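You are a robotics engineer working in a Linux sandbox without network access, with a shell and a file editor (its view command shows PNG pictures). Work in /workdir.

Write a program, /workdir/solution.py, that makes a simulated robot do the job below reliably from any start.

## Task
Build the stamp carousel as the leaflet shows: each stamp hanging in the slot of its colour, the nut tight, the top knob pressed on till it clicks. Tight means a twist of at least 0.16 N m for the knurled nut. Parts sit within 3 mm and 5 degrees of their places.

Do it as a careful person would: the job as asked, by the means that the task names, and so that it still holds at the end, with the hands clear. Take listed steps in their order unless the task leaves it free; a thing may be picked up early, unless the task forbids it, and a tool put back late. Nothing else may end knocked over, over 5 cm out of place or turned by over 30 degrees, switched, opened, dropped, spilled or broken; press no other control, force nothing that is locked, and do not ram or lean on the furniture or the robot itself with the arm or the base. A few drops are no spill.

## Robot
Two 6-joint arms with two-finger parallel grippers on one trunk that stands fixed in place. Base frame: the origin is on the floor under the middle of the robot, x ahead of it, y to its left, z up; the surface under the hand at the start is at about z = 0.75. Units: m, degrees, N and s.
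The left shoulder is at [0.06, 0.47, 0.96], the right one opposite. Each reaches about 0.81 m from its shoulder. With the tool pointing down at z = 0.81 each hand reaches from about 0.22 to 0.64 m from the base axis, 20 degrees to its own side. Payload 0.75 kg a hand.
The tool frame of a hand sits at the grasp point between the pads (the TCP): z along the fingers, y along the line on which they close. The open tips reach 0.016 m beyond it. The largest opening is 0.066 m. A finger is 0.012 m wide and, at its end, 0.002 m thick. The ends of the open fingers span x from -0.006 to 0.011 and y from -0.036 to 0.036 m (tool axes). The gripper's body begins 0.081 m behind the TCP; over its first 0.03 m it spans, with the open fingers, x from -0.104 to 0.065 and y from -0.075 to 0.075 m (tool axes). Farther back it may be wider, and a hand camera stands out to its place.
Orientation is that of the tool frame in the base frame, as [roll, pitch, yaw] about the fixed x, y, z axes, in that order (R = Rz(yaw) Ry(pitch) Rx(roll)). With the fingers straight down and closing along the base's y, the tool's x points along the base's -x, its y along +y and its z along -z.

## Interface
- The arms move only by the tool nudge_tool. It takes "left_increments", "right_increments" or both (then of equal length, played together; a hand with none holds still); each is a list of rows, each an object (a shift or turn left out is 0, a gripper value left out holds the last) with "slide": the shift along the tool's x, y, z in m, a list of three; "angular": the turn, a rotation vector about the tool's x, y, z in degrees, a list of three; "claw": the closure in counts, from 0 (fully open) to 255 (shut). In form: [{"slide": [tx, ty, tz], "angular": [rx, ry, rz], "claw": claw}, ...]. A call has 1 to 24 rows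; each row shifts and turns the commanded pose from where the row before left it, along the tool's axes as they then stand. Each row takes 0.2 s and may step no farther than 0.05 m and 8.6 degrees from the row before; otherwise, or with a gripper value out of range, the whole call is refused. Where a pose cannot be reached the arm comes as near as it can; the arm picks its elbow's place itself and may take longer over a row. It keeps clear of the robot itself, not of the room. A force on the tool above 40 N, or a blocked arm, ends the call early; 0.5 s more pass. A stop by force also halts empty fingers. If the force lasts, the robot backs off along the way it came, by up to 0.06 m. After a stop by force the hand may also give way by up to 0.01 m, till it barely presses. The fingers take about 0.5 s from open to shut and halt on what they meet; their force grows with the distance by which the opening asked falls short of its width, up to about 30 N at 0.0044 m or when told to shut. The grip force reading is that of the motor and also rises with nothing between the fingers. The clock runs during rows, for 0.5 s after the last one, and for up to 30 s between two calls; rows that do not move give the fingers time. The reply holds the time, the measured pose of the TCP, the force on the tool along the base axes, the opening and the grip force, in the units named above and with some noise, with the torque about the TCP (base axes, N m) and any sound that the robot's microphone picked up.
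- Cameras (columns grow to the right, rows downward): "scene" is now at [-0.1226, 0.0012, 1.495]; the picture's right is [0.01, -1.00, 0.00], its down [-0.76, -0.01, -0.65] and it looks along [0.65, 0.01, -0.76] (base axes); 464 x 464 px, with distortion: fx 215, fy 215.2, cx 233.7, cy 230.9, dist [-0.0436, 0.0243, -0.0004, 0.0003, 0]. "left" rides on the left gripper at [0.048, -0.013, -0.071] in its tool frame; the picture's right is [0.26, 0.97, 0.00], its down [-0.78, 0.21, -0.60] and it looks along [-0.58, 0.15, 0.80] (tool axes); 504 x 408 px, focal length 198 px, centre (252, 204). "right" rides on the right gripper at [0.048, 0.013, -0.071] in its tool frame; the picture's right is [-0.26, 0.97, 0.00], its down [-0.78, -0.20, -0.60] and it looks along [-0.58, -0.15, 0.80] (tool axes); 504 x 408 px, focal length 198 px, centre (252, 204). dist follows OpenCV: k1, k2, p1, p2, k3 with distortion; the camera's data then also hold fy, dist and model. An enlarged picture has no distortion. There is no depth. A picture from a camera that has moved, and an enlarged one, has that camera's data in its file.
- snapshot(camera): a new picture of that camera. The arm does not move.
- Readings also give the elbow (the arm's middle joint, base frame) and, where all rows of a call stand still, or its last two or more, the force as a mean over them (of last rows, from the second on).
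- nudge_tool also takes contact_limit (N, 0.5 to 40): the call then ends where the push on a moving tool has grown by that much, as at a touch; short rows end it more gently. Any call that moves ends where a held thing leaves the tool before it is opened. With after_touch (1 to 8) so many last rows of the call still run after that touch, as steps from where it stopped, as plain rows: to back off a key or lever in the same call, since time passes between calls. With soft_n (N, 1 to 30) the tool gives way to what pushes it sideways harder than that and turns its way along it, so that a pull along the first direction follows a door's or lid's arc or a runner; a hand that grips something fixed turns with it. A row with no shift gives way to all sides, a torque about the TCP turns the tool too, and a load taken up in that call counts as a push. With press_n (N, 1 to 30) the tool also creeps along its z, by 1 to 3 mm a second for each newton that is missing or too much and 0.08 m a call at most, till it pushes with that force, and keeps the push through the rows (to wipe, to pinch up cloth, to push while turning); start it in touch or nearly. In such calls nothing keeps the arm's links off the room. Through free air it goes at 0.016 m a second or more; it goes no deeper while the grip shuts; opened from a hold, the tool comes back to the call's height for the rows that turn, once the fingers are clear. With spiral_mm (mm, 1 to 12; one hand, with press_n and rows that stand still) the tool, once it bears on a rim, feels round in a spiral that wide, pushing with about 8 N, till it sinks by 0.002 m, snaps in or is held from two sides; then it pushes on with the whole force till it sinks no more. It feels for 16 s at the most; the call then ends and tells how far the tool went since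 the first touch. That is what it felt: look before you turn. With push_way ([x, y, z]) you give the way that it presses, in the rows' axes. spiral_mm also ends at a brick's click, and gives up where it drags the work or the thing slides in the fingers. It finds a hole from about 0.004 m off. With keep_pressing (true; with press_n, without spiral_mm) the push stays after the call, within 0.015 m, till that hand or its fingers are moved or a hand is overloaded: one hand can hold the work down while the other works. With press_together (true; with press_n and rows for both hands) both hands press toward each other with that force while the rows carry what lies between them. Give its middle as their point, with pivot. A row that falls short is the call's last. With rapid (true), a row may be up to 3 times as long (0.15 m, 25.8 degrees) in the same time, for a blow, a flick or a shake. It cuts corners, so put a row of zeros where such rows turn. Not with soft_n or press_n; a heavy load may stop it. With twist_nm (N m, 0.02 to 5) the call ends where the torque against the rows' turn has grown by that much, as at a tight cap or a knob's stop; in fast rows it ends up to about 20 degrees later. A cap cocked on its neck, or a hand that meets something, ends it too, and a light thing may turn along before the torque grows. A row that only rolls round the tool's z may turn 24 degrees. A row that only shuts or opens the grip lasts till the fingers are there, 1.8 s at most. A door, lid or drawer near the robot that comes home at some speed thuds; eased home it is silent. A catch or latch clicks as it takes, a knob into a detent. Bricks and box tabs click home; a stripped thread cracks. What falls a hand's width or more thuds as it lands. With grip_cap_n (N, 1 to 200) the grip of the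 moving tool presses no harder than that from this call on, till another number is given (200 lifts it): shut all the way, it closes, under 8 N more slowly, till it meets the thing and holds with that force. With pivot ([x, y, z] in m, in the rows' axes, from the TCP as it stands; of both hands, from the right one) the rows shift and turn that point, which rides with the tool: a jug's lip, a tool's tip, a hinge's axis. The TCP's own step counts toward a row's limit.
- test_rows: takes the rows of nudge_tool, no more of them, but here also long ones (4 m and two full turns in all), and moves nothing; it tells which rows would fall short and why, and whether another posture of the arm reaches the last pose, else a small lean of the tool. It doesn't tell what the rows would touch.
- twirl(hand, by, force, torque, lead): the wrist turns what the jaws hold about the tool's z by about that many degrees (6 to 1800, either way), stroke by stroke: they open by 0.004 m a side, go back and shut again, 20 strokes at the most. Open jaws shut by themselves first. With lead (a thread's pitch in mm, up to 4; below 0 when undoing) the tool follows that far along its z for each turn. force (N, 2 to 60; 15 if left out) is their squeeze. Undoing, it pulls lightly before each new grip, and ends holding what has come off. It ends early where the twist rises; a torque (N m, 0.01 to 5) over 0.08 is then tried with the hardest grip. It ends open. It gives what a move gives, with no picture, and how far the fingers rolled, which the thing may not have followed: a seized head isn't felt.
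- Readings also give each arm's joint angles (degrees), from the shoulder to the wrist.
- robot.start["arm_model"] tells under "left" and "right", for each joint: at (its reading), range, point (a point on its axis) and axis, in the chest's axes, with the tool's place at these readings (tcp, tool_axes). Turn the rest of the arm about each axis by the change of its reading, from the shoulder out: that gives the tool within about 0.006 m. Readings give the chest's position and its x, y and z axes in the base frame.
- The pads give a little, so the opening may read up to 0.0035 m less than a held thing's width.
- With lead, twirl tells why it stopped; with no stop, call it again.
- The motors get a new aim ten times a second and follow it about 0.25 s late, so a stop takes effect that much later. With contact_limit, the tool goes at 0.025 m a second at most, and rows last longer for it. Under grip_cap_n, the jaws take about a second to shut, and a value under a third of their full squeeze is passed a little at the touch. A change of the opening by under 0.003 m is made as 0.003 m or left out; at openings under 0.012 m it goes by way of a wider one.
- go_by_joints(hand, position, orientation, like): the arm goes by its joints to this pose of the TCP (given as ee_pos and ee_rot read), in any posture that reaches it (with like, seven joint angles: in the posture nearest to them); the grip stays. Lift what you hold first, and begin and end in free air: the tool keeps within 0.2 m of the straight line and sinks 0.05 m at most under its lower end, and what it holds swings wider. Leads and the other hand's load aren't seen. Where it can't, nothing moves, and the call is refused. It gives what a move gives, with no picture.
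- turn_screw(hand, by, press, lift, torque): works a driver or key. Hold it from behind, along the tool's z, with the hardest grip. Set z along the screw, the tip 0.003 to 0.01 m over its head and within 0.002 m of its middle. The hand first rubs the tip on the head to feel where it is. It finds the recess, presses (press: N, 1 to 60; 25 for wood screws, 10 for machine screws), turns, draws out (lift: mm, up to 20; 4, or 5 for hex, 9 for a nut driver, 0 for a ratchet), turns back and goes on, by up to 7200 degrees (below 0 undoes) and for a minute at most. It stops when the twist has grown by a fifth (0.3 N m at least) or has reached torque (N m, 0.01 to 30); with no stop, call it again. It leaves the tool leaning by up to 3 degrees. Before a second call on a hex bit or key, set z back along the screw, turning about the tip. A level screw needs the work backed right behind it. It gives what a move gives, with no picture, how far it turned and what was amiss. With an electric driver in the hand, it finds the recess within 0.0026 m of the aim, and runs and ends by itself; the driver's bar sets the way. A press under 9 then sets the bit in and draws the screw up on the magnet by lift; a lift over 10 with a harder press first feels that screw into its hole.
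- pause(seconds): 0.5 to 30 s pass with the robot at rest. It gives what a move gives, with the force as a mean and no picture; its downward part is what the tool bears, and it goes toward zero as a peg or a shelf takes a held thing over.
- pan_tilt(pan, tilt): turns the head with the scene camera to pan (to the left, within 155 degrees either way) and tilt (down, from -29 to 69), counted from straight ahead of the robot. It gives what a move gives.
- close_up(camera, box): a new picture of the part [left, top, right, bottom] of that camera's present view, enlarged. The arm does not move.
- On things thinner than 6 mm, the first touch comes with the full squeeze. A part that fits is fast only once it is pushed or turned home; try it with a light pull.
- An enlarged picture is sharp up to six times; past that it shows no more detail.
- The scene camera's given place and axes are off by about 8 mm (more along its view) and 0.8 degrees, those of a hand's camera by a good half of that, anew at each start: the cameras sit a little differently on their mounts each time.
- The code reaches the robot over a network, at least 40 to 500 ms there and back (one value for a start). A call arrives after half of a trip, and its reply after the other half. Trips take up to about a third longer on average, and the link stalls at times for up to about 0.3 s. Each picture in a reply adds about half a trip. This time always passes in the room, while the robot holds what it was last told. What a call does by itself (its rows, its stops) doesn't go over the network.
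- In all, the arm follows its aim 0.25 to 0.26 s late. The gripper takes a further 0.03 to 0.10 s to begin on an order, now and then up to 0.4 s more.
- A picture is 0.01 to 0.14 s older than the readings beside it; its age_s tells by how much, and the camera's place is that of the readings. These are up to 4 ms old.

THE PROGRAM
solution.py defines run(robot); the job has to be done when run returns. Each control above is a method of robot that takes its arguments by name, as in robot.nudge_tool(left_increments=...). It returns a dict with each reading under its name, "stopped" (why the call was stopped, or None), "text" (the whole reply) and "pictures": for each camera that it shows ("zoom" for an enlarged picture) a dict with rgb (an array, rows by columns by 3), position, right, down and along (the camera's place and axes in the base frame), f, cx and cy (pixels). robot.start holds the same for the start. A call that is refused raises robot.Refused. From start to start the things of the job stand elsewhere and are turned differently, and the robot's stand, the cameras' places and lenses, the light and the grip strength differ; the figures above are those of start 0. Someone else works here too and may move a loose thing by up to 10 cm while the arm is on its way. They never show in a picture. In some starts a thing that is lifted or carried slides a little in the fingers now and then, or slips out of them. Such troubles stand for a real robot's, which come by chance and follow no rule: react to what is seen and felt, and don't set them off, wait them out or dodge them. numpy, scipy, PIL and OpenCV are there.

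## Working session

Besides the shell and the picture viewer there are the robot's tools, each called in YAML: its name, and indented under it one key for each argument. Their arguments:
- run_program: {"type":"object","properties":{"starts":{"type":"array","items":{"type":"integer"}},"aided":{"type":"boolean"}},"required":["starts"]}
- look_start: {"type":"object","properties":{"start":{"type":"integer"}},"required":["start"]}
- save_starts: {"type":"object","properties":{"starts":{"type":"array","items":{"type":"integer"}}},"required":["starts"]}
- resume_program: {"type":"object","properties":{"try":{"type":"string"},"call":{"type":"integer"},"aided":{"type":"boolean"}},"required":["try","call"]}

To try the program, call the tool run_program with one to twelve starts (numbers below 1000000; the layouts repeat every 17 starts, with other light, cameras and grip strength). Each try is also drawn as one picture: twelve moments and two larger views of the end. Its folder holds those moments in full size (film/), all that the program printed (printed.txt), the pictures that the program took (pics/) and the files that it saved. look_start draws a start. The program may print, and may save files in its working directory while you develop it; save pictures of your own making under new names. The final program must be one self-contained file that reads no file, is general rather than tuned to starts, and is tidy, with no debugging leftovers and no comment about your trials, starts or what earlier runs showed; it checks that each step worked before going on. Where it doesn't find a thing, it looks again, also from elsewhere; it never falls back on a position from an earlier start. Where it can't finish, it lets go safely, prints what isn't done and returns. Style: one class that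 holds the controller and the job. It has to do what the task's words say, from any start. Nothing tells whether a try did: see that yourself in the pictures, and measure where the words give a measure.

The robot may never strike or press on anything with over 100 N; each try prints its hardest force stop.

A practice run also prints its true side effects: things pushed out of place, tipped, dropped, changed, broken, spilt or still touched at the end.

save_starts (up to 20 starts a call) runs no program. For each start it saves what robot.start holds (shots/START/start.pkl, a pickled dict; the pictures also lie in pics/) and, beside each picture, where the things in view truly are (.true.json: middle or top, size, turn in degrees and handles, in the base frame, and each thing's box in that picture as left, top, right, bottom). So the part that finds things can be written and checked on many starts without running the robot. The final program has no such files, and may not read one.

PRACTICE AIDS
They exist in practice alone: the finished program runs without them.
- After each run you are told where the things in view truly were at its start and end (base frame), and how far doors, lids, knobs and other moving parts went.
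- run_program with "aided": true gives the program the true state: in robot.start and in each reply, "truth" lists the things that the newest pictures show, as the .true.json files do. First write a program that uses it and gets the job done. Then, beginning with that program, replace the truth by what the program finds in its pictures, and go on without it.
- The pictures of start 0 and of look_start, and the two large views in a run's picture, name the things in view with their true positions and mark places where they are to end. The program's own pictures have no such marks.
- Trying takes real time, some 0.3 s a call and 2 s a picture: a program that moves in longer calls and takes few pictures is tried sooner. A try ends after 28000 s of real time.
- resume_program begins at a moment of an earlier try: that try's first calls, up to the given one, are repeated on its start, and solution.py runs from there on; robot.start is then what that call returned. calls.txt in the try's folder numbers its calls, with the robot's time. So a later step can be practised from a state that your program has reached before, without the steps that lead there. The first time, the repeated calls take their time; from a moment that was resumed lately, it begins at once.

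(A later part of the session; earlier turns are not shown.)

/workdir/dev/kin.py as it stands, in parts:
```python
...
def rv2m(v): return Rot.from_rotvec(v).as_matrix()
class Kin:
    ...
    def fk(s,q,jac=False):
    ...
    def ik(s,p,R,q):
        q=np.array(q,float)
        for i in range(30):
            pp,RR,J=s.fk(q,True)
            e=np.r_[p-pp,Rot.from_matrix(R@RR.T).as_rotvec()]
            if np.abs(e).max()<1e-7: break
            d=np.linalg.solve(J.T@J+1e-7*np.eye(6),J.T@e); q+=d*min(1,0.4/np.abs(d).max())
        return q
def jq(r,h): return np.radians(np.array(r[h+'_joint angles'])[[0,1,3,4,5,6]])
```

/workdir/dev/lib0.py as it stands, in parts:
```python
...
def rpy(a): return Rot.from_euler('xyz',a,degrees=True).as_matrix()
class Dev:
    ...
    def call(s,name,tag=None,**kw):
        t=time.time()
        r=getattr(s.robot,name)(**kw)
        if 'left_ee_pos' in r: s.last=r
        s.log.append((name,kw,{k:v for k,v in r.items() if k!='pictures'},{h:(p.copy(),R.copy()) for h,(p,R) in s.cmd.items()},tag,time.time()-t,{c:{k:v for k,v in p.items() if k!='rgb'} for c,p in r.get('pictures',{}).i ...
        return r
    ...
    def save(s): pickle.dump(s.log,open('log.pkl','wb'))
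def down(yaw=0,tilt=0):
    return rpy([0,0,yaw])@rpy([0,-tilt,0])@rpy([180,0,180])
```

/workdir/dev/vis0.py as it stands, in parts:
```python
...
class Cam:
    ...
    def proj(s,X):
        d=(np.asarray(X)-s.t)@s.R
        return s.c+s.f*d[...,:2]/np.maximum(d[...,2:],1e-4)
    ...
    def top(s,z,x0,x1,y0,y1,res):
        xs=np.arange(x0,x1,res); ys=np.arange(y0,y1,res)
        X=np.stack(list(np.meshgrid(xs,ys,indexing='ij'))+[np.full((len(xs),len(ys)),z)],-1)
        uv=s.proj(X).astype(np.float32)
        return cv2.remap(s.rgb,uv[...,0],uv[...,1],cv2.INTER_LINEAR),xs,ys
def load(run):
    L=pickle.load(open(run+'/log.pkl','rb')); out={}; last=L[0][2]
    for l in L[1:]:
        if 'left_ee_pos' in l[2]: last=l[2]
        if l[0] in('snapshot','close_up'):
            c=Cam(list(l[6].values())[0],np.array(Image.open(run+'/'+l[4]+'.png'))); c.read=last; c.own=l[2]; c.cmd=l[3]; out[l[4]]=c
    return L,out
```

View /workdir/pics/a.png

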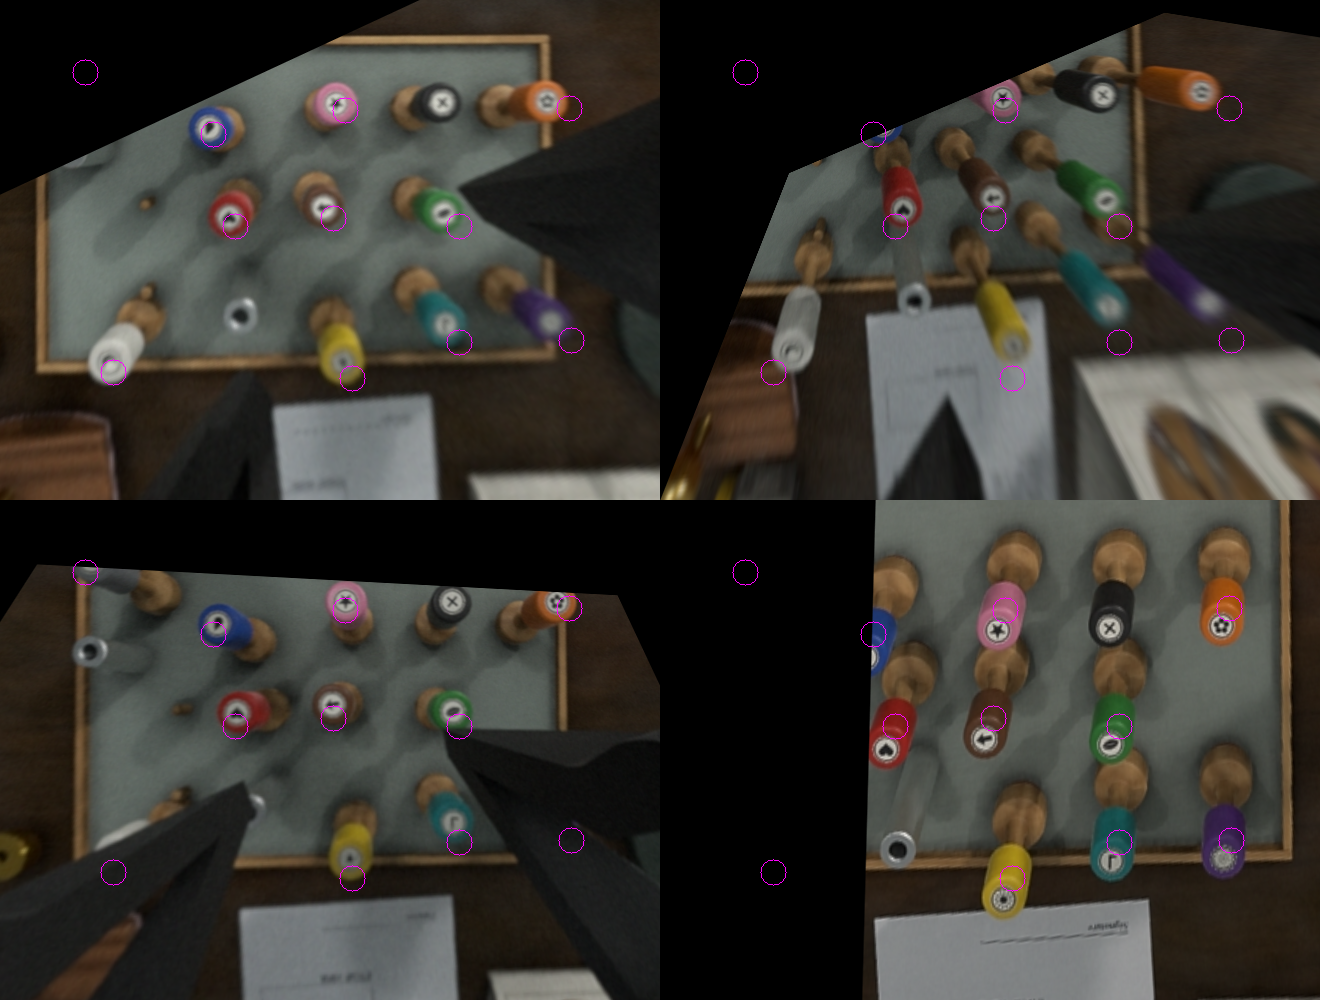

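```bash
cd /workdir; cat > dev/an2.py <<'EOF'
import sys; sys.path.insert(0,'dev')
from vis0 import *; from kin import *
from scipy.optimize import least_squares
np.set_printoptions(suppress=True,precision=1,linewidth=200)
res=0.0005
r=np.hypot(*np.mgrid[-20:21,-20:21])*res*1000
tm=np.where(r<6.5,1.,-1.); tm[r>9.5]=0; tm[r<3.5]=0
tm[tm>0]/=(tm>0).sum(); tm[tm<0]/=(tm<0).sum()
def find(c,X,rad):
    im,xs,ys=c.top(X[2],X[0]-rad-.0105,X[0]+rad+.0105,X[1]-rad-.0105,X[1]+rad+.0105,res)
    w=im.min(2).astype(np.float32)
    s=cv2.matchTemplate(w,tm.astype(np.float32),cv2.TM_CCORR)
    i,j=np.unravel_index(s.argmax(),s.shape)
    if (im[i:i+41,j:j+41].max(2)==0).mean()>0.05 or i in(0,s.shape[0]-1) or j in (0,s.shape[1]-1): return None
    di=(s[i-1,j]-s[i+1,j])/(2*(s[i-1,j]+s[i+1,j]-2*s[i,j])); dj=(s[i,j-1]-s[i,j+1])/(2*(s[i,j-1]+s[i,j+1]-2*s[i,j]))
    return c.proj([xs[i+20]+di*res,ys[j+20]+dj*res,X[2]]),s[i,j]
out={}
for s in (1,3,4,12):
    L,C=load(f'runs/006_start{s}')
    T={tuple(t['centre']) for l in L for t in l[2].get('truth',[]) if 'stamp' in t['name']}
    P=np.array(list(T))+[0,0,0.026]
    for k in [k for k in C if k.startswith('right')]:
        c=C[k]; t0,R0=c.t.copy(),c.R.copy()
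        for rad in (0.024,0.010,0.004,0.003):
            ob=[(X,f[0]) for X in P if (X-c.t)@c.R[:,2]>0.02 for f in [find(c,X,rad)] if f and f[1]>18]
            if len(ob)<4: break
            X=np.array([o[0] for o in ob]);U=np.array([o[1] for o in ob])
            def fn(x):
                c.t=t0+x[:3]*1e-3; c.R=rv2m(np.radians(x[3:]))@R0
                return np.r_[(c.proj(X)-U).ravel(),x[:3]/20,x[3:]/10]
            so=least_squares(fn,np.zeros(6),loss='soft_l1' if rad>.02 else 'cauchy',f_scale=0.7); e=fn(so.x)[:-6].reshape(-1,2)
        else:
            e=np.hypot(*e.T)
            print(s,k,(e<1.2).sum(),len(e),round(np.median(e),2),so.x, R0.T@so.x[3:], c.read['right_joint angles'])
            if (e<1.2).sum()>=5: out[s,k]=(t0,R0,c.t.copy(),c.R.copy(),c.read,X[e<1.2],U[e<1.2],c.f,c.cmd,L[0][2])
pickle.dump(out,open('dev/poses.pkl','wb'))
EOF
python3 dev/an2.py
```

```text
1 right00 8 8 0.27 [-3.  -2.1  0.8  2.2  1.4 -2.6] [0.5 0.4 3.6] [35.5, 25.0, 0.0, 79.7, 0.3, 75.2, 0.3]
1 right01 6 7 0.31 [-2.1 -2.5  0.4  2.2  1.6 -2.8] [0.7 0.4 3.8] [35.5, 32.7, 0.0, 79.3, 0.3, 67.5, 0.1]
1 right02 7 8 0.3 [-3.2 -3.1 -1.9  2.8  1.  -3.2] [-0.4 -0.9  4.2] [35.6, 17.8, 0.0, 106.7, 0.3, 36.9, -0.1]
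1 right03 8 8 0.29 [-1.8 -2.1 -2.7  2.5  1.2 -3.4] [-0.5 -2.5  3.6] [35.7, 8.3, 0.0, 126.2, 1.5, 7.0, -1.3]
1 right04 7 7 0.38 [-1.6 -2.3 -2.   2.9  1.2 -3.1] [-1.9 -2.1  3.4] [23.8, 9.6, 0.0, 122.6, 61.2, 26.5, -88.1]
1 right05 7 7 0.52 [-0.2 -3.6 -4.2  2.2  0.4 -3.3] [-0.1 -2.7  2.9] [47.7, 9.5, 0.0, 122.4, -59.7, 26.5, 87.1]
1 right06 6 7 0.38 [-1.4 -1.5 -1.4  2.   0.8 -3. ] [ 1.1 -1.6  3.2] [43.3, 19.1, 0.0, 102.1, -20.3, 46.2, 59.9]
1 right07 6 7 0.53 [-2.1 -4.4 -1.2  2.6  2.  -2.8] [-1.6 -0.6  4. ] [28.1, 19.3, 0.0, 102.0, 20.7, 46.6, -60.3]
1 right08 7 7 0.23 [-1.8 -7.6 -1.9  2.2  2.1 -2.9] [-2.2 -0.   3.6] [36.4, 29.1, 0.0, 82.4, 0.7, 68.3, -69.1]
1 right09 6 9 0.8 [ 1.9 -1.9  3.2  2.3  1.3 -2.7] [ 2.6 -1.2  2.5] [34.8, 29.5, 0.0, 81.8, 0.4, 68.4, 68.4]
1 right10 8 8 0.43 [-1.  -3.3  1.8  1.7  1.5 -2.2] [0.9 1.4 2.7] [35.7, 54.5, 0.0, 40.0, 0.3, 105.3, 0.1]
1 right11 6 7 0.53 [-2.6 -2.6  0.   2.3  1.3 -2.9] [0.4 0.5 3.8] [35.7, 35.4, 0.0, 78.9, 0.3, 67.4, -0.3]
1 right14 8 8 0.36 [-1.5 -1.5 -1.9  2.2  1.3 -3.6] [-0.2 -2.5  3.7] [35.8, 4.0, 0.0, 133.3, 2.4, 8.7, -2.4]
1 right15 7 8 0.42 [-3.4 -2.9 -1.8  2.7  1.  -3.2] [-0.3 -1.1  4.1] [35.7, 15.0, 0.0, 109.0, 0.5, 35.2, -0.3]
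3 right00 9 9 0.34 [ 4.5  0.9  8.2  1.   0.3 -0.3] [-0.2  0.7  0.9] [39.8, 36.4, 0.0, 60.7, 0.4, 82.7, 0.0]
3 right01 6 7 0.4 [ 5.   0.6  7.9  1.1  0.4 -0.7] [-0.1  0.5  1.2] [39.9, 43.7, 0.0, 60.2, 0.4, 76.3, 0.0]
3 right02 8 8 0.5 [ 2.1 -1.4  8.   1.  -0.1 -0.9] [-0.6 -0.2  1.2] [39.9, 26.8, 0.0, 92.4, 0.3, 42.8, 0.0]
3 right03 7 7 0.35 [ 0.7 -4.3  7.5  0.8 -0.1 -1.3] [-0.7 -0.9  1. ] [40.0, 16.3, 0.0, 114.6, 0.9, 10.7, -0.7]
3 right04 8 8 0.36 [ 1.2 -4.   8.7  1.  -0.2 -1.3] [-1.1 -0.9  0.7] [29.9, 17.2, 0.0, 110.7, 53.6, 27.6, -78.4]
3 right05 7 7 0.55 [ 0.1 -4.9  7.4  0.6  0.4 -1. ] [ 0.2 -0.9  0.8] [50.3, 17.1, 0.0, 110.6, -52.6, 27.5, 77.8]
3 right06 5 5 0.32 [ 2.9 -3.   8.7  0.7  0.5 -0.9] [ 0.6 -0.4  1. ] [47.1, 27.8, 0.0, 87.5, -18.5, 51.7, 56.6]
3 right07 7 7 0.34 [ 1.6  0.1  8.6  1.2  0.2 -1. ] [-1.  -0.4  1.1] [33.6, 27.9, 0.0, 87.3, 18.4, 51.8, -56.3]
3 right08 5 6 0.25 [ 2.1  3.4  7.   0.8  1.3 -0.5] [-0.9  0.7  1.2] [40.8, 39.6, 0.0, 64.1, 0.6, 75.6, -69.0]
3 right09 8 9 0.6 [ 5.1 -4.5  8.   0.8  0.4 -0.4] [ 0.8 -0.   0.5] [39.2, 40.2, 0.0, 62.8, 0.3, 76.8, 68.5]
3 right10 7 7 0.46 [11.3 -4.4  8.1  2.2  1.7 -0. ] [1.7 2.  0.8] [38.7, 66.0, 0.0, 15.3, 3.1, 111.0, 26.1]
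3 right11 5 6 0.48 [ 5.4 -0.8  8.   0.9  0.5 -1. ] [0.5 0.  1.3] [42.6, 40.7, 0.0, 69.8, -6.3, 66.6, 30.7]
3 right14 7 7 0.28 [ 0.7 -5.   6.1  0.4  0.1 -1.3] [-0.1 -1.2  0.6] [58.7, 18.2, 0.0, 119.5, -70.6, 31.9, 102.7]
3 right15 7 7 0.38 [ 1.  -3.8  7.8  0.6  0.1 -0.8] [ 0.  -0.4  0.9] [49.4, 23.2, 0.0, 98.5, -28.5, 39.6, 53.7]
4 right00 7 9 0.18 [-3.  -1.5 -2.4 -0.5 -1.4  4. ] [-1.1  1.6 -3.8] [39.2, 35.0, 0.0, 63.1, 0.2, 81.7, 0.0]
4 right01 6 6 0.1 [-3.2 -2.3 -2.5 -0.3 -1.5  4.2] [-1.3  1.8 -3.9] [39.3, 42.8, 0.0, 62.2, 0.3, 75.4, -0.3]
4 right02 6 7 0.24 [-2.6 -1.1 -3.  -1.3 -1.8  4.6] [-0.7  2.7 -4.3] [39.5, 25.6, 0.0, 94.0, 0.0, 42.1, -0.1]
4 right03 6 6 0.11 [-2.6 -0.2 -4.  -1.8 -2.6  4.5] [-0.7  3.7 -4. ] [39.5, 15.3, 0.0, 115.6, 0.8, 10.6, -0.8]
4 right04 7 7 0.15 [-1.4 -1.1 -4.  -1.8 -2.6  4.2] [ 0.6  3.2 -4. ] [29.2, 16.6, 0.0, 111.6, 53.6, 27.6, -78.6]
4 right05 6 6 0.12 [-4.4  0.5 -3.8 -2.2 -1.9  4.7] [-1.   4.2 -3.5] [49.8, 16.5, 0.0, 111.9, -53.5, 27.2, 78.7]
4 right06 6 6 0.15 [-4.5  0.5 -2.9 -1.6 -1.6  4.6] [-1.5  3.3 -3.6] [46.5, 27.0, 0.0, 89.4, -18.9, 50.7, 56.9]
4 right07 7 7 0.26 [-1.  -0.6 -2.4 -1.2 -2.1  4.4] [ 0.6  2.2 -4.4] [32.8, 27.2, 0.0, 89.0, 18.9, 51.2, -57.0]
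4 right08 6 6 0.29 [ 2.   1.4  0.3 -1.3 -0.8  4.4] [ 1.4  2.1 -3.9] [40.3, 38.7, 0.0, 65.8, 0.3, 75.2, -69.0]
4 right09 7 8 0.27 [-5.8  0.8 -1.9 -0.4 -1.6  4.3] [-1.4  3.2 -3. ] [38.7, 39.3, 0.0, 64.9, 0.3, 75.6, 68.6]
4 right10 7 7 0.13 [-5.7  0.4 -2.5  0.2 -1.6  3.4] [-1.9  1.4 -2.9] [38.3, 65.5, 0.0, 17.0, 2.7, 111.4, 21.2]
4 right11 5 5 0.16 [-4.1 -1.1 -2.3 -0.6 -1.4  4.5] [-1.5  2.4 -3.8] [41.5, 40.1, 0.0, 70.6, -4.7, 66.9, 25.0]
4 right12 4 4 0.14 [ 1.1  0.2  0.8 -1.7  0.9  4.5] [ 1.3  3.  -3.6] [42.5, 35.9, 0.0, 77.3, -16.9, 46.9, 32.9]
4 right13 4 4 0.32 [-0.3  1.2  1.8 -2.3  1.   4.6] [ 1.7  3.8 -3.2] [45.3, 29.8, 0.0, 95.0, -45.4, 27.7, 62.3]
4 right14 8 8 0.36 [-4.7  0.7 -3.6 -2.1 -1.6  4.8] [-0.8  4.3 -3.4] [55.2, 15.0, 0.0, 123.2, -71.3, 26.3, 97.9]
4 right15 6 6 0.11 [-4.2 -0.2 -3.7 -1.6 -2.   4.7] [-1.5  3.4 -3.8] [47.2, 21.8, 0.0, 101.0, -24.7, 37.1, 45.2]
12 right00 9 9 0.21 [-4.5 -7.9 -1.2 -1.2  0.9  2.6] [ 1.3  0.9 -2.5] [39.7, 61.2, 0.0, 13.5, 0.2, 105.8, 0.9]
12 right01 8 8 0.38 [-4.8 -7.7  5.9 -0.2 -0.8  2.6] [-0.7  1.1 -2.4] [39.8, 68.6, 0.0, 11.8, 0.2, 100.2, 0.9]
12 right02 8 8 0.24 [-1.6 -6.1 -4.6 -1.9  0.2  2.8] [ 1.2  1.3 -2.9] [40.0, 36.3, 0.0, 75.1, -0.2, 50.5, 1.1]
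12 right03 8 8 0.33 [ 0.1 -5.6 -6.9 -2.4 -0.1  2.9] [ 1.4  2.  -2.8] [40.1, 24.2, 0.0, 100.7, -2.2, 16.8, 3.0]
12 right04 7 7 0.22 [ 1.4 -3.5 -6.2 -1.  -0.3  3.5] [ 1.2  3.1 -1.6] [31.5, 25.0, 0.0, 96.9, 43.7, 30.0, -65.7]
12 right05 8 8 0.36 [ 1.1 -5.2 -6.7 -3.1 -0.6  1.7] [-0.2  0.9 -3.4] [49.2, 25.3, 0.0, 96.1, -44.3, 31.7, 67.8]
12 right06 9 9 0.38 [-2.7 -3.  -4.6 -2.5  0.4  2.2] [-0.   0.4 -3.3] [46.3, 38.4, 0.0, 68.3, -16.7, 60.1, 53.7]
12 right07 7 8 0.48 [-1.2 -4.6 -4.7 -1.6 -1.   2.8] [ 1.3  1.4 -2.8] [34.3, 37.8, 0.0, 69.4, 16.4, 59.1, -51.4]
12 right08 5 5 0.22 [ 1.3 -2.8 -0.8 -2.8  0.   2.7] [ 2.8  1.8 -2.1] [40.6, 58.1, 0.0, 28.8, 0.5, 93.3, -68.0]
12 right09 7 7 0.14 [-5.6 -1.1 -3.5 -1.3  0.5  2.7] [-0.6  0.6 -2.9] [39.2, 60.1, 0.0, 25.7, 0.3, 94.7, 69.6]
12 right10 7 7 0.28 [-7.8 -2.7 -3.6 -1.4  0.7  2.5] [-0.4  0.2 -2.9] [39.0, 65.4, 0.0, 14.4, 1.2, 101.5, 64.8]
12 right11 7 7 0.54 [ 2.4  4.3  8.3 -0.4 -0.7  2.2] [-0.7  1.9 -1.1] [46.5, 51.5, 0.0, 49.7, -18.0, 75.8, 75.8]
12 right12 4 4 0.34 [-1.8 -3.1 -5.  -2.3  1.   1.5] [-0.4  0.9 -2.8] [48.4, 49.8, 0.0, 53.5, -38.6, 71.8, 84.3]
12 right13 4 4 0.25 [-0.2 -4.2 -5.5 -2.9  0.4  1.1] [-1.1  1.3 -2.7] [53.4, 49.5, 0.0, 61.6, -56.6, 70.2, 99.8]
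12 right14 10 10 0.36 [ 0.7 -5.5 -6.7 -3.2 -0.2  1.4] [-1.7  1.8 -2.5] [66.6, 49.8, 0.0, 67.2, -56.0, 76.4, 113.0]
12 right15 6 7 0.23 [-0.1 -3.1 -5.2 -2.8  0.7  1.5] [-0.9  0.9 -3. ] [56.8, 47.1, 0.0, 64.7, -41.9, 70.9, 96.4]
```

```bash
cd /workdir; cat > dev/an3.py <<'EOF'
import sys; sys.path.insert(0,'dev')
from vis0 import *; from kin import *
from scipy.optimize import least_squares
np.set_printoptions(suppress=True,precision=2,linewidth=220)
D=pickle.load(open('dev/poses.pkl','rb'))
def grav(K,q):
    p,R,J=K.fk(q,True)
    # link points
    Rr=np.eye(3);t=np.zeros(3);P=[];A=[]
    for j in range(6):
        A.append(Rr@K.ax[j]);P.append(Rr@K.pt[j]+t); Rj=rv2m(K.ax[j]*(q[j]-K.q0[j])); t=t+Rr@(K.pt[j]-Rj@K.pt[j]); Rr=Rr@Rj
    ms=[(1,0.8,0.3*P[1]+0.7*P[2]),(2,0.75,0.5*P[2]+0.5*P[4]),(4,0.85,P[4]+R[:,2]*0.08)]
    return np.array([sum(m*9.81*np.cross(c-P[j],[0,0,-1])@A[j] for k,m,c in ms if k>=j or (k==2 and j==3) or (k==4 and j==5)) for j in range(6)])
for model in ('off','off+mount','off+mount+base','off+mount+flex','off+mount+base+flex'):
  print(model)
  for s in (1,3,4,12):
    V=[v for k,v in D.items() if k[0]==s]; st=V[0][9]; K=Kin(st['arm_model']['right'],np.array(st['chest position']))
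    Q=[K.ik(np.array(v[4]['right_ee_pos']),rpy(v[4]['right_ee_rot']),jq(v[4],'right')) for v in V]
    G=[grav(K,q) for q in Q]
    M=[]
    for v in V:
        p,R=np.array(v[4]['right_ee_pos']),rpy(v[4]['right_ee_rot']); M.append(np.r_[R.T@(v[0]-p),Rot.from_matrix(R.T@v[1]).as_rotvec()])
    M=np.array(M); m=M.mean(0)
    if model=='off': print('mount',m[:3]*1e3,M.std(0)*1e3)
    sig=np.r_[[3]*6,[4 if 'mount' in model else 1e-3]*3,[.6 if 'mount' in model else 1e-3]*3,[8 if 'base' in model else 1e-3]*3,[1 if 'base' in model else 1e-3]*3,[1 if 'flex' in model else 1e-4]*6]
    def fn(x,full=False):
        x=x*sig; out=[]
        for v,q,g in zip(V,Q,G):
            p,R=K.fk(q+np.radians(x[:6]+x[18:]*g))
            t=p+R@(m[:3]+x[6:9]*1e-3); Rc=R@rv2m(np.radians(x[9:12]))@rv2m(m[3:])
            B=rv2m(np.radians(x[15:18])); t=B@(t-K.pt[1])+K.pt[1]+x[12:15]*1e-3; Rc=B@Rc
            out.append(np.r_[(t-v[2])*1e3,Rot.from_matrix(Rc@v[3].T).as_rotvec(degrees=True)])
        out=np.array(out)
        if full: return out
        return np.r_[(out/[1,1,1,.3,.3,.3]).ravel(),x/sig]
    so=least_squares(fn,np.zeros(24),loss='soft_l1'); e=fn(so.x,True); x=so.x*sig
    print(s,'rms',e.std(0),'off',x[:6],'mnt',x[6:12],'base',x[12:18],'flex',x[18:])
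    if model=='off+mount+base+flex' and s in (4,): print(np.c_[e,G])
EOF
python3 dev/an3.py
```

```text
off
mount [ 47.63  13.5  -71.15] [0.78 0.43 0.5  2.45 2.4  1.76]
1 rms [1.24 1.67 1.43 0.36 0.57 0.31] off [-0.94 -0.5   1.02  2.77 -0.57  0.83] mnt [ 0.  0.  0. -0. -0.  0.] base [-0. -0. -0.  0.  0. -0.] flex [ 0. -0.  0.  0. -0.  0.]
mount [ 49.93  13.49 -70.6 ] [0.5  0.44 0.39 2.04 1.56 1.56]
3 rms [2.94 2.8  1.2  0.33 0.44 0.18] off [-0.72 -1.01  0.24  1.2   0.25 -0.46] mnt [-0.  0. -0.  0.  0. -0.] base [ 0.  0.  0. -0. -0. -0.] flex [-0.  0. -0. -0. -0.  0.]
mount [ 47.85  12.04 -71.18] [0.78 0.45 0.5  2.28 3.18 3.22]
4 rms [1.36 1.49 1.17 0.32 0.44 0.31] off [ 0.81 -0.19  0.75 -1.55 -1.08 -3.05] mnt [ 0.  0.  0. -0. -0. -0.] base [-0. -0. -0.  0.  0.  0.] flex [ 0. -0.  0. -0. -0.  0.]
mount [ 47.2   12.72 -71.09] [0.39 0.83 0.5  1.66 1.45 0.71]
12 rms [2.72 3.37 4.41 0.69 0.63 0.21] off [ 0.03  0.42 -0.15 -0.76  1.1  -2.61] mnt [ 0.  0.  0. -0. -0.  0.] base [-0. -0. -0. -0. -0. -0.] flex [ 0. -0. -0. -0.  0. -0.]
off+mount
1 rms [0.68 0.94 0.76 0.29 0.3  0.17] off [-1.01 -0.14  0.18  2.48  0.24  0.92] mnt [ 3.4   0.63  0.94 -0.41 -0.57  0.04] base [ 0.  0. -0.  0.  0. -0.] flex [-0. -0. -0. -0. -0.  0.]
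3 rms [1.13 1.05 0.71 0.36 0.43 0.11] off [-0.52 -0.32  0.46  1.33 -0.16 -0.31] mnt [-4.93 -1.29 -6.43  0.11 -0.43 -0.01] base [ 0.  0. -0. -0. -0. -0.] flex [ 0. -0. -0. -0. -0.  0.]
4 rms [0.59 0.84 0.72 0.28 0.2  0.17] off [ 0.7  -0.07  0.2  -1.7  -0.48 -3.03] mnt [ 2.84  1.41  1.28 -0.36 -0.41 -0.1 ] base [-0. -0. -0. -0. -0.  0.] flex [-0. -0. -0.  0.  0.  0.]
12 rms [1.78 2.47 3.85 0.65 0.64 0.17] off [-0.03  0.44 -0.82 -0.86  1.54 -2.63] mnt [ 5.03  0.89  2.63 -0.18  0.16 -0.08] base [ 0.  0. -0. -0. -0.  0.] flex [ 0. -0. -0. -0.  0.  0.]
off+mount+base
1 rms [0.59 0.86 0.73 0.25 0.3  0.17] off [-1.02 -0.14  0.1   2.34  0.46  0.85] mnt [ 2.83  0.46 -0.53 -0.36 -0.35  0.04] base [-0.87  1.   -4.43  0.35 -0.19 -0.11] flex [ 0.  0.  0. -0. -0.  0.]
3 rms [0.86 1.08 0.57 0.3  0.41 0.11] off [-0.75 -0.88  0.93  1.51 -0.15 -0.61] mnt [-4.86 -1.69 -6.83 -0.15 -0.41 -0.01] base [-0.14  3.65 -2.06 -0.29 -0.15 -0.08] flex [-0.  0.  0.  0. -0.  0.]
4 rms [0.71 0.69 0.64 0.18 0.23 0.16] off [ 0.49  0.36 -0.2  -1.54 -0.33 -3.2 ] mnt [ 2.13  1.28 -0.31 -0.6  -0.21 -0.1 ] base [-2.14 -0.05 -2.88 -0.01 -0.47  0.05] flex [ 0. -0. -0.  0. -0.  0.]
12 rms [1.84 2.16 3.67 0.64 0.63 0.17] off [ 0.44  0.67 -0.53 -0.53  1.66 -2.17] mnt [ 5.21  0.81  1.91 -0.19  0.31 -0.07] base [ 4.81 -3.07 -3.23  0.11 -0.83  0.05] flex [ 0. -0. -0. -0. -0.  0.]
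off+mount+flex
1 rms [0.68 0.97 0.7  0.26 0.28 0.17] off [-1.   -0.25  1.31  2.47  0.3   0.92] mnt [ 3.39  0.61  0.98 -0.4  -0.55  0.04] base [ 0.  0. -0.  0.  0. -0.] flex [-0.    0.02 -0.35  0.03 -0.78  0.  ]
3 rms [1.19 0.97 0.54 0.37 0.43 0.12] off [-0.51 -0.26  1.32  1.29 -0.09 -0.27] mnt [-4.89 -1.28 -6.27  0.08 -0.41 -0.  ] base [ 0.  0. -0. -0. -0. -0.] flex [ 0.   -0.01 -0.27 -0.07 -0.42  0.  ]
4 rms [0.54 0.83 0.69 0.28 0.21 0.16] off [ 0.71 -0.07  0.96 -1.73 -0.43 -3.01] mnt [ 2.8   1.43  1.51 -0.37 -0.43 -0.1 ] base [-0. -0. -0. -0. -0.  0.] flex [ 0.   -0.   -0.24  0.33  0.04 -0.  ]
12 rms [1.75 2.26 3.43 0.65 0.58 0.16] off [ 0.    1.29  2.97 -0.87  1.56 -2.57] mnt [ 4.94  0.68  2.64 -0.18  0.22 -0.08] base [ 0.  0.  0. -0. -0. -0.] flex [-0.   -0.09 -1.12 -0.51 -0.1  -0.  ]
off+mount+base+flex
1 rms [0.6  0.89 0.71 0.2  0.25 0.17] off [-1.   -0.95  0.84  2.34  0.55  0.87] mnt [ 3.21  0.46 -0.67 -0.34 -0.29  0.04] base [ 0.27  1.63 -5.73  0.32 -0.17 -0.11] flex [ 0.    0.07 -0.16 -0.29 -0.68 -0.  ]
3 rms [0.76 1.17 0.56 0.3  0.34 0.12] off [-0.84 -1.84  1.53  1.47 -0.07 -0.68] mnt [-4.45 -1.79 -7.   -0.19 -0.34 -0.01] base [ 0.46  5.38 -3.77 -0.27 -0.16 -0.09] flex [-0.    0.08 -0.09 -0.08 -0.47 -0.  ]
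4 rms [0.65 0.61 0.64 0.2  0.22 0.16] off [ 0.52  0.67  0.36 -1.61 -0.29 -3.14] mnt [ 1.83  1.34 -0.23 -0.56 -0.27 -0.1 ] base [-2.82 -0.99 -1.95 -0.08 -0.27  0.06] flex [-0.   -0.03 -0.25  0.01 -0.02  0.  ]
[[-0.8  -0.38  0.62  0.07 -0.17 -0.18  0.    8.25  3.57 -0.    0.    0.  ]
 [ 0.14  0.55  1.45 -0.21  0.26  0.    0.    8.73  3.48 -0.   -0.    0.  ]
 [ 0.59  0.4   0.19 -0.06  0.04  0.05  0.    7.23  3.35 -0.    0.21  0.  ]
 [ 0.2   0.49  0.41 -0.24  0.23  0.01  0.    6.03  3.14 -0.    0.42  0.  ]
 [-0.1   0.16 -0.23 -0.02 -0.14 -0.04  0.    6.21  3.19 -0.2   0.09  0.  ]
 [-0.47 -0.37  0.14  0.12  0.2   0.06  0.    6.2   3.18  0.19  0.09 -0.  ]
 [-0.39 -0.33  0.26  0.08 -0.23  0.17  0.    7.4   3.39  0.15  0.13 -0.  ]
 [ 1.02 -0.56 -0.43  0.21  0.04  0.04  0.    7.42  3.39 -0.15  0.13  0.  ]
 [-1.36 -0.19 -0.78  0.45 -0.15 -0.24  0.    8.45  3.5  -0.    0.   -0.  ]
 [-0.31  0.63 -1.12 -0.29 -0.45 -0.01  0.    8.5   3.5  -0.    0.    0.  ]
 [ 0.34 -0.5  -0.37 -0.09  0.29  0.05  0.    9.72  3.41 -0.03 -0.16 -0.  ]
 [ 0.9   0.74  0.7   0.13  0.25 -0.13  0.    8.46  3.4   0.05  0.03 -0.  ]
 [ 0.58  0.46 -0.45  0.    0.13 -0.14  0.    5.6   2.73  0.19 -0.09 -0.  ]
 [-0.42 -1.54 -0.13 -0.26 -0.21  0.42  0.    6.81  3.28  0.14  0.19 -0.  ]]
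12 rms [1.76 2.12 3.45 0.64 0.58 0.15] off [ 0.48  1.72  1.85 -0.63  1.58 -2.11] mnt [ 5.03  1.04  2.18 -0.11  0.26 -0.07] base [ 4.19 -4.11 -0.55  0.08 -0.59  0.05] flex [-0.   -0.09 -0.77 -0.24 -0.12 -0.  ]
```

```bash
cd /workdir; cat dev/lib0.py > solution.py; cat >> solution.py <<'EOF'
def run(robot):
    d=Dev(robot)
    rng=np.random.default_rng(int(robot.start['left_ee_pos'][0]*1e4))
    def both(P,Rs,n,still=0):
        kw={}
        for h in P:
            p0,R0=d.cmd[h]; rv=Rot.from_matrix(R0.T@Rs[h]).as_rotvec(); rows=[];Rc=R0
            for i in range(n):
                rows.append({'slide':(Rc.T@(P[h]-p0)/n).tolist(),'angular':np.degrees(rv/n).tolist()}); Rc=Rc@Rot.from_rotvec(rv/n).as_matrix()
            kw[h+'_increments']=rows+[{'slide':[0,0,0]}]*still; d.cmd[h]=(P[h],Rs[h])
        r=d.call('nudge_tool',tag=(n,still),**kw)
        if r['stopped']: print(r['stopped'])
    for reach,tilt,z in ((0.35,0,0.95),(0.5,0,0.97),(0.55,35,0.92),(0.66,40,0.97),(0.45,45,0.9)):
        P={};Rs={}
        for h,sg in (('left',1),('right',-1)):
            a=np.radians(-sg*5); P[h]=np.array([0.06+reach*np.cos(a),sg*0.47+reach*np.sin(a),z]); Rs[h]=down(np.degrees(a),tilt)
        if reach>0.6:
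            for h,sg in (('left',1),('right',-1)):
                a=np.radians(-sg*33); P[h]=np.array([0.06+reach*np.cos(a),sg*0.47+reach*np.sin(a),z+.03]); Rs[h]=down(np.degrees(a),tilt)
        both(P,Rs,12); d.call('pause',seconds=1)
        for i in range(30):
            sc=rng.choice([0.004,0.008,0.016])
            Q={h:P[h]+rng.uniform(-1,1,3)*sc for h in P}; S={h:Rot.from_rotvec(rng.uniform(-1,1,3)*sc*2).as_matrix()@Rs[h] for h in P}
            both(Q,S,int(rng.choice([1,2,4])))
            if i%6==0:
                d.call('pause',seconds=0.5); d.call('pause',seconds=2)
    d.save()
EOF
```

```text
(no output)
```

run_program:
  starts: [7,14]

```text
start 7: the program ran to its end; ended at 316 s after 210 calls; force stops 0; side effects: none; picture: runs/007_start7/film.png
truly, at the start (base frame, m): carousel foot middle [0.453, 0.202, 0.839], turned 115.0 degrees; short sleeve middle [0.523, -0.141, 0.768], turned -109.0 degrees; large slotted disc middle [0.45, 0.543, 0.764], turned -93.0 degrees; knob stamp middle [0.487, -0.22, 0.781], turned -105.0 degrees; knob stamp middle [0.347, 0.055, 0.781], turned -53.0 degrees; knob stamp middle [0.463, -0.057, 0.781], turned -16.0 degrees; knob stamp middle [0.405, -0.001, 0.781], turned 21.0 degrees; knob stamp middle [0.321, -0.107, 0.781], turned -11.0 degrees; knob stamp middle [0.463, 0.055, 0.781], turned 95.0 degrees; long sleeve middle [0.32, -0.205, 0.78], turned -110.0 degrees; small slotted disc middle [0.441, 0.376, 0.764], turned -93.0 degrees; knob stamp middle [0.282, 0.001, 0.776], turned -56.0 degrees; knob stamp middle [0.463, -0.001, 0.781], turned -53.0 degrees; knob stamp middle [0.405, 0.055, 0.781], turned -16.0 degrees; knob stamp middle [0.463, -0.113, 0.781], turned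 21.0 degrees; knob stamp middle [0.405, -0.057, 0.781], turned 58.0 degrees
truly, at the end (base frame, m): carousel foot middle [0.453, 0.202, 0.839], turned 115.0 degrees; short sleeve middle [0.523, -0.141, 0.768], turned -109.0 degrees; large slotted disc middle [0.45, 0.543, 0.764], turned -93.0 degrees; knob stamp middle [0.487, -0.22, 0.781], turned -105.0 degrees; knob stamp middle [0.347, 0.055, 0.781], turned -53.0 degrees; knob stamp middle [0.463, -0.057, 0.781], turned -16.0 degrees; knob stamp middle [0.405, -0.001, 0.781], turned 21.0 degrees; knob stamp middle [0.321, -0.107, 0.781], turned -11.0 degrees; knob stamp middle [0.463, 0.055, 0.781], turned 95.0 degrees; long sleeve middle [0.32, -0.205, 0.78], turned -110.0 degrees; small slotted disc middle [0.441, 0.376, 0.764], turned -93.0 degrees; knob stamp middle [0.282, 0.001, 0.776], turned -56.0 degrees; knob stamp middle [0.463, -0.001, 0.781], turned -53.0 degrees; knob stamp middle [0.405, 0.055, 0.781], turned -16.0 degrees; knob stamp middle [0.463, -0.113, 0.781], turned 21.0 degrees; knob stamp middle [0.405, -0.057, 0.781], turned 58.0 degrees

start 14: the program ran to its end; ended at 363 s after 210 calls; force stops 0; side effects: none; picture: runs/007_start14/film.png
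truly, at the start (base frame, m): carousel foot middle [0.539, 0.21, 0.839], turned 158.0 degrees; short sleeve middle [0.439, -0.251, 0.768], turned 156.0 degrees; large slotted disc middle [0.476, 0.587, 0.764], turned -81.0 degrees; knob stamp middle [0.455, -0.113, 0.781], turned -90.0 degrees; knob stamp middle [0.579, 0.031, 0.776], turned 89.0 degrees; knob stamp middle [0.513, -0.057, 0.781], turned -16.0 degrees; knob stamp middle [0.459, 0.017, 0.781], turned -136.0 degrees; knob stamp middle [0.343, -0.253, 0.776], turned 132.0 degrees; knob stamp middle [0.513, 0.055, 0.781], turned 95.0 degrees; long sleeve middle [0.339, -0.204, 0.775], turned 109.0 degrees; small slotted disc middle [0.474, 0.428, 0.764], turned -161.0 degrees; knob stamp middle [0.397, -0.057, 0.781], turned -90.0 degrees; knob stamp middle [0.513, -0.001, 0.781], turned -53.0 degrees; knob stamp middle [0.457, 0.069, 0.781], turned -13.0 degrees; knob stamp middle [0.45, -0.192, 0.781], turned -27.0 degrees; knob stamp middle [0.455, -0.057, 0.781], turned 58.0 degrees
truly, at the end (base frame, m): carousel foot middle [0.539, 0.21, 0.839], turned 158.0 degrees; short sleeve middle [0.439, -0.251, 0.768], turned 156.0 degrees; large slotted disc middle [0.476, 0.587, 0.764], turned -81.0 degrees; knob stamp middle [0.455, -0.113, 0.781], turned -90.0 degrees; knob stamp middle [0.579, 0.031, 0.776], turned 89.0 degrees; knob stamp middle [0.513, -0.057, 0.781], turned -16.0 degrees; knob stamp middle [0.459, 0.017, 0.781], turned -136.0 degrees; knob stamp middle [0.343, -0.253, 0.776], turned 132.0 degrees; knob stamp middle [0.513, 0.055, 0.781], turned 95.0 degrees; long sleeve middle [0.339, -0.204, 0.775], turned 109.0 degrees; small slotted disc middle [0.474, 0.428, 0.764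], turned -161.0 degrees; knob stamp middle [0.397, -0.057, 0.781], turned -90.0 degrees; knob stamp middle [0.513, -0.001, 0.781], turned -53.0 degrees; knob stamp middle [0.457, 0.069, 0.781], turned -13.0 degrees; knob stamp middle [0.45, -0.192, 0.781], turned -27.0 degrees; knob stamp middle [0.455, -0.057, 0.781], turned 58.0 degrees
```

```bash
cd /workdir; python3 -c "import matplotlib; print(matplotlib.__version__)"; cat >> dev/kin.py <<'EOF'
def chain(K,q):
    Rr=np.eye(3);t=np.zeros(3);P=[];A=[]
    for j in range(6):
        A.append(Rr@K.ax[j]);P.append(Rr@K.pt[j]+t); Rj=rv2m(K.ax[j]*(q[j]-K.q0[j])); t=t+Rr@(K.pt[j]-Rj@K.pt[j]); Rr=Rr@Rj
    return np.array(P),np.array(A)
def grav(K,q):
    p,R,J=K.fk(q,True); P,A=chain(K,q)
    ms=[(1,0.8,0.3*P[1]+0.7*P[2]),(2,0.75,0.5*P[2]+0.5*P[4]),(4,0.85,P[4]+R[:,2]*0.08)]
    return np.array([sum(m*9.81*np.cross(c-P[j],[0,0,-1])@A[j] for k,m,c in ms if k>=j or (k==2 and j==3) or (k==4 and j==5)) for j in range(6)])
def qest(K,r,h):
    q=jq(r,h); p,R,J=K.fk(q,True)
    e=np.r_[np.array(r[h+'_ee_pos'])-p,Rot.from_matrix(rpy(r[h+'_ee_rot'])@R.T).as_rotvec()]
    W=np.r_[[1/1e-4]*3,[1/np.radians(.04)]*3]
    return q+np.linalg.lstsq(np.vstack([J*W[:,None],np.eye(6)/np.radians(.05)]),np.r_[e*W,np.zeros(6)],rcond=None)[0]
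EOF
cat > dev/plot.py <<'EOF'
import numpy as np, cv2
from PIL import Image
COL=[(200,0,0),(0,140,0),(0,0,220),(200,120,0),(150,0,170),(0,150,150),(0,0,0)]
def panel(series,title='',W=390,H=280,xl=None,yl=None,line=False):
    im=np.full((H,W,3),255,np.uint8)
    X=np.concatenate([s[0] for s in series]);Y=np.concatenate([s[1] for s in series])
    xl=xl or (X.min()-1e-9,X.max()+1e-9); yl=yl or (Y.min()-1e-9,Y.max()+1e-9)
    fx=lambda x:int(35+(x-xl[0])/(xl[1]-xl[0])*(W-45)); fy=lambda y:int(H-20-(y-yl[0])/(yl[1]-yl[0])*(H-35))
    for lim,isx in((xl,1),(yl,0)):
        st=10**np.floor(np.log10((lim[1]-lim[0])/3)); st*=5 if (lim[1]-lim[0])/st>20 else 2 if (lim[1]-lim[0])/st>9 else 1
        for v in np.arange(np.ceil(lim[0]/st),lim[1]/st+1e-9)*st:
            if isx: cv2.line(im,(fx(v),15),(fx(v),H-20),(220,220,220)); cv2.putText(im,'%.3g'%v,(fx(v)-10,H-6),0,.33,(0,0,0))
            else: cv2.line(im,(35,fy(v)),(W-10,fy(v)),(220,220,220)); cv2.putText(im,'%.3g'%v,(0,fy(v)+3),0,.33,(0,0,0))
    for k,s in enumerate(series):
        pts=[(fx(x),fy(y)) for x,y in zip(*s)]
        for p in pts: cv2.circle(im,p,1 if line else 2,COL[k%7],-1)
        if line: cv2.polylines(im,[np.array(pts)],False,COL[k%7])
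    cv2.putText(im,title,(40,11),0,.4,(0,0,0)); return im
def save(ps,cols,f='pics/a.png'):
    while len(ps)%cols: ps.append(ps[0]*0+255)
    Image.fromarray(np.vstack([np.hstack(ps[i:i+cols]) for i in range(0,len(ps),cols)])).save(f)
EOF
cat > dev/an4.py <<'EOF'
import pickle,sys; sys.path.insert(0,'dev')
from kin import *; from plot import *
np.set_printoptions(suppress=True,precision=2,linewidth=200)
D={}
for s in (7,14):
  L=pickle.load(open(f'runs/007_start{s}/log.pkl','rb')); st=L[0][2]
  for h in ('left','right'):
    K=Kin(st['arm_model'][h],np.array(st['chest position'])); rows=[]
    for l in L[1:]:
        r=l[2]; q=qest(K,r,h); qc=K.ik(*l[3][h],q); J=K.fk(q,True)[2]
        tau=J.T@np.r_[r[h+'_ft_force'],r[h+'_torque']]
        rows.append(np.r_[np.degrees(q),np.degrees(qc-q),tau,grav(K,q),l[0]=='pause',r['clock'],l[4][0] if l[4] else 0])
    D[s,h]=np.array(rows)
pickle.dump(D,open('dev/fric.pkl','wb'))
ps=[]
for (s,h),A in D.items():
    if (s,h)==(14,'left'): continue
    for j in (0,1,2,4):
        dq=np.diff(A[:,j]); m=A[1:,24]==0
        ps.append(panel([(dq[m&(np.arange(len(m))//42==k)],A[1:,6+j][m&(np.arange(len(m))//42==k)]) for k in range(5)],f'{s} {h} j{j} e vs dq',xl=(-3,3),yl=(-3,2) if j in(1,2) else (-1,1)))
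A=D[7,'right']
for j in (0,1,2,4): ps.append(panel([(A[k*42:k*42+42,12+j],A[k*42:k*42+42,6+j]) for k in range(5)],f'j{j} e vs tau'))
save(ps,4)
EOF
python3 dev/an4.py
```

```text
Traceback (most recent call last):
  File "<string>", line 1, in <module>
    import matplotlib; print(matplotlib.__version__)
    ^^^^^^^^^^^^^^^^^
ModuleNotFoundError: No module named 'matplotlib'
```

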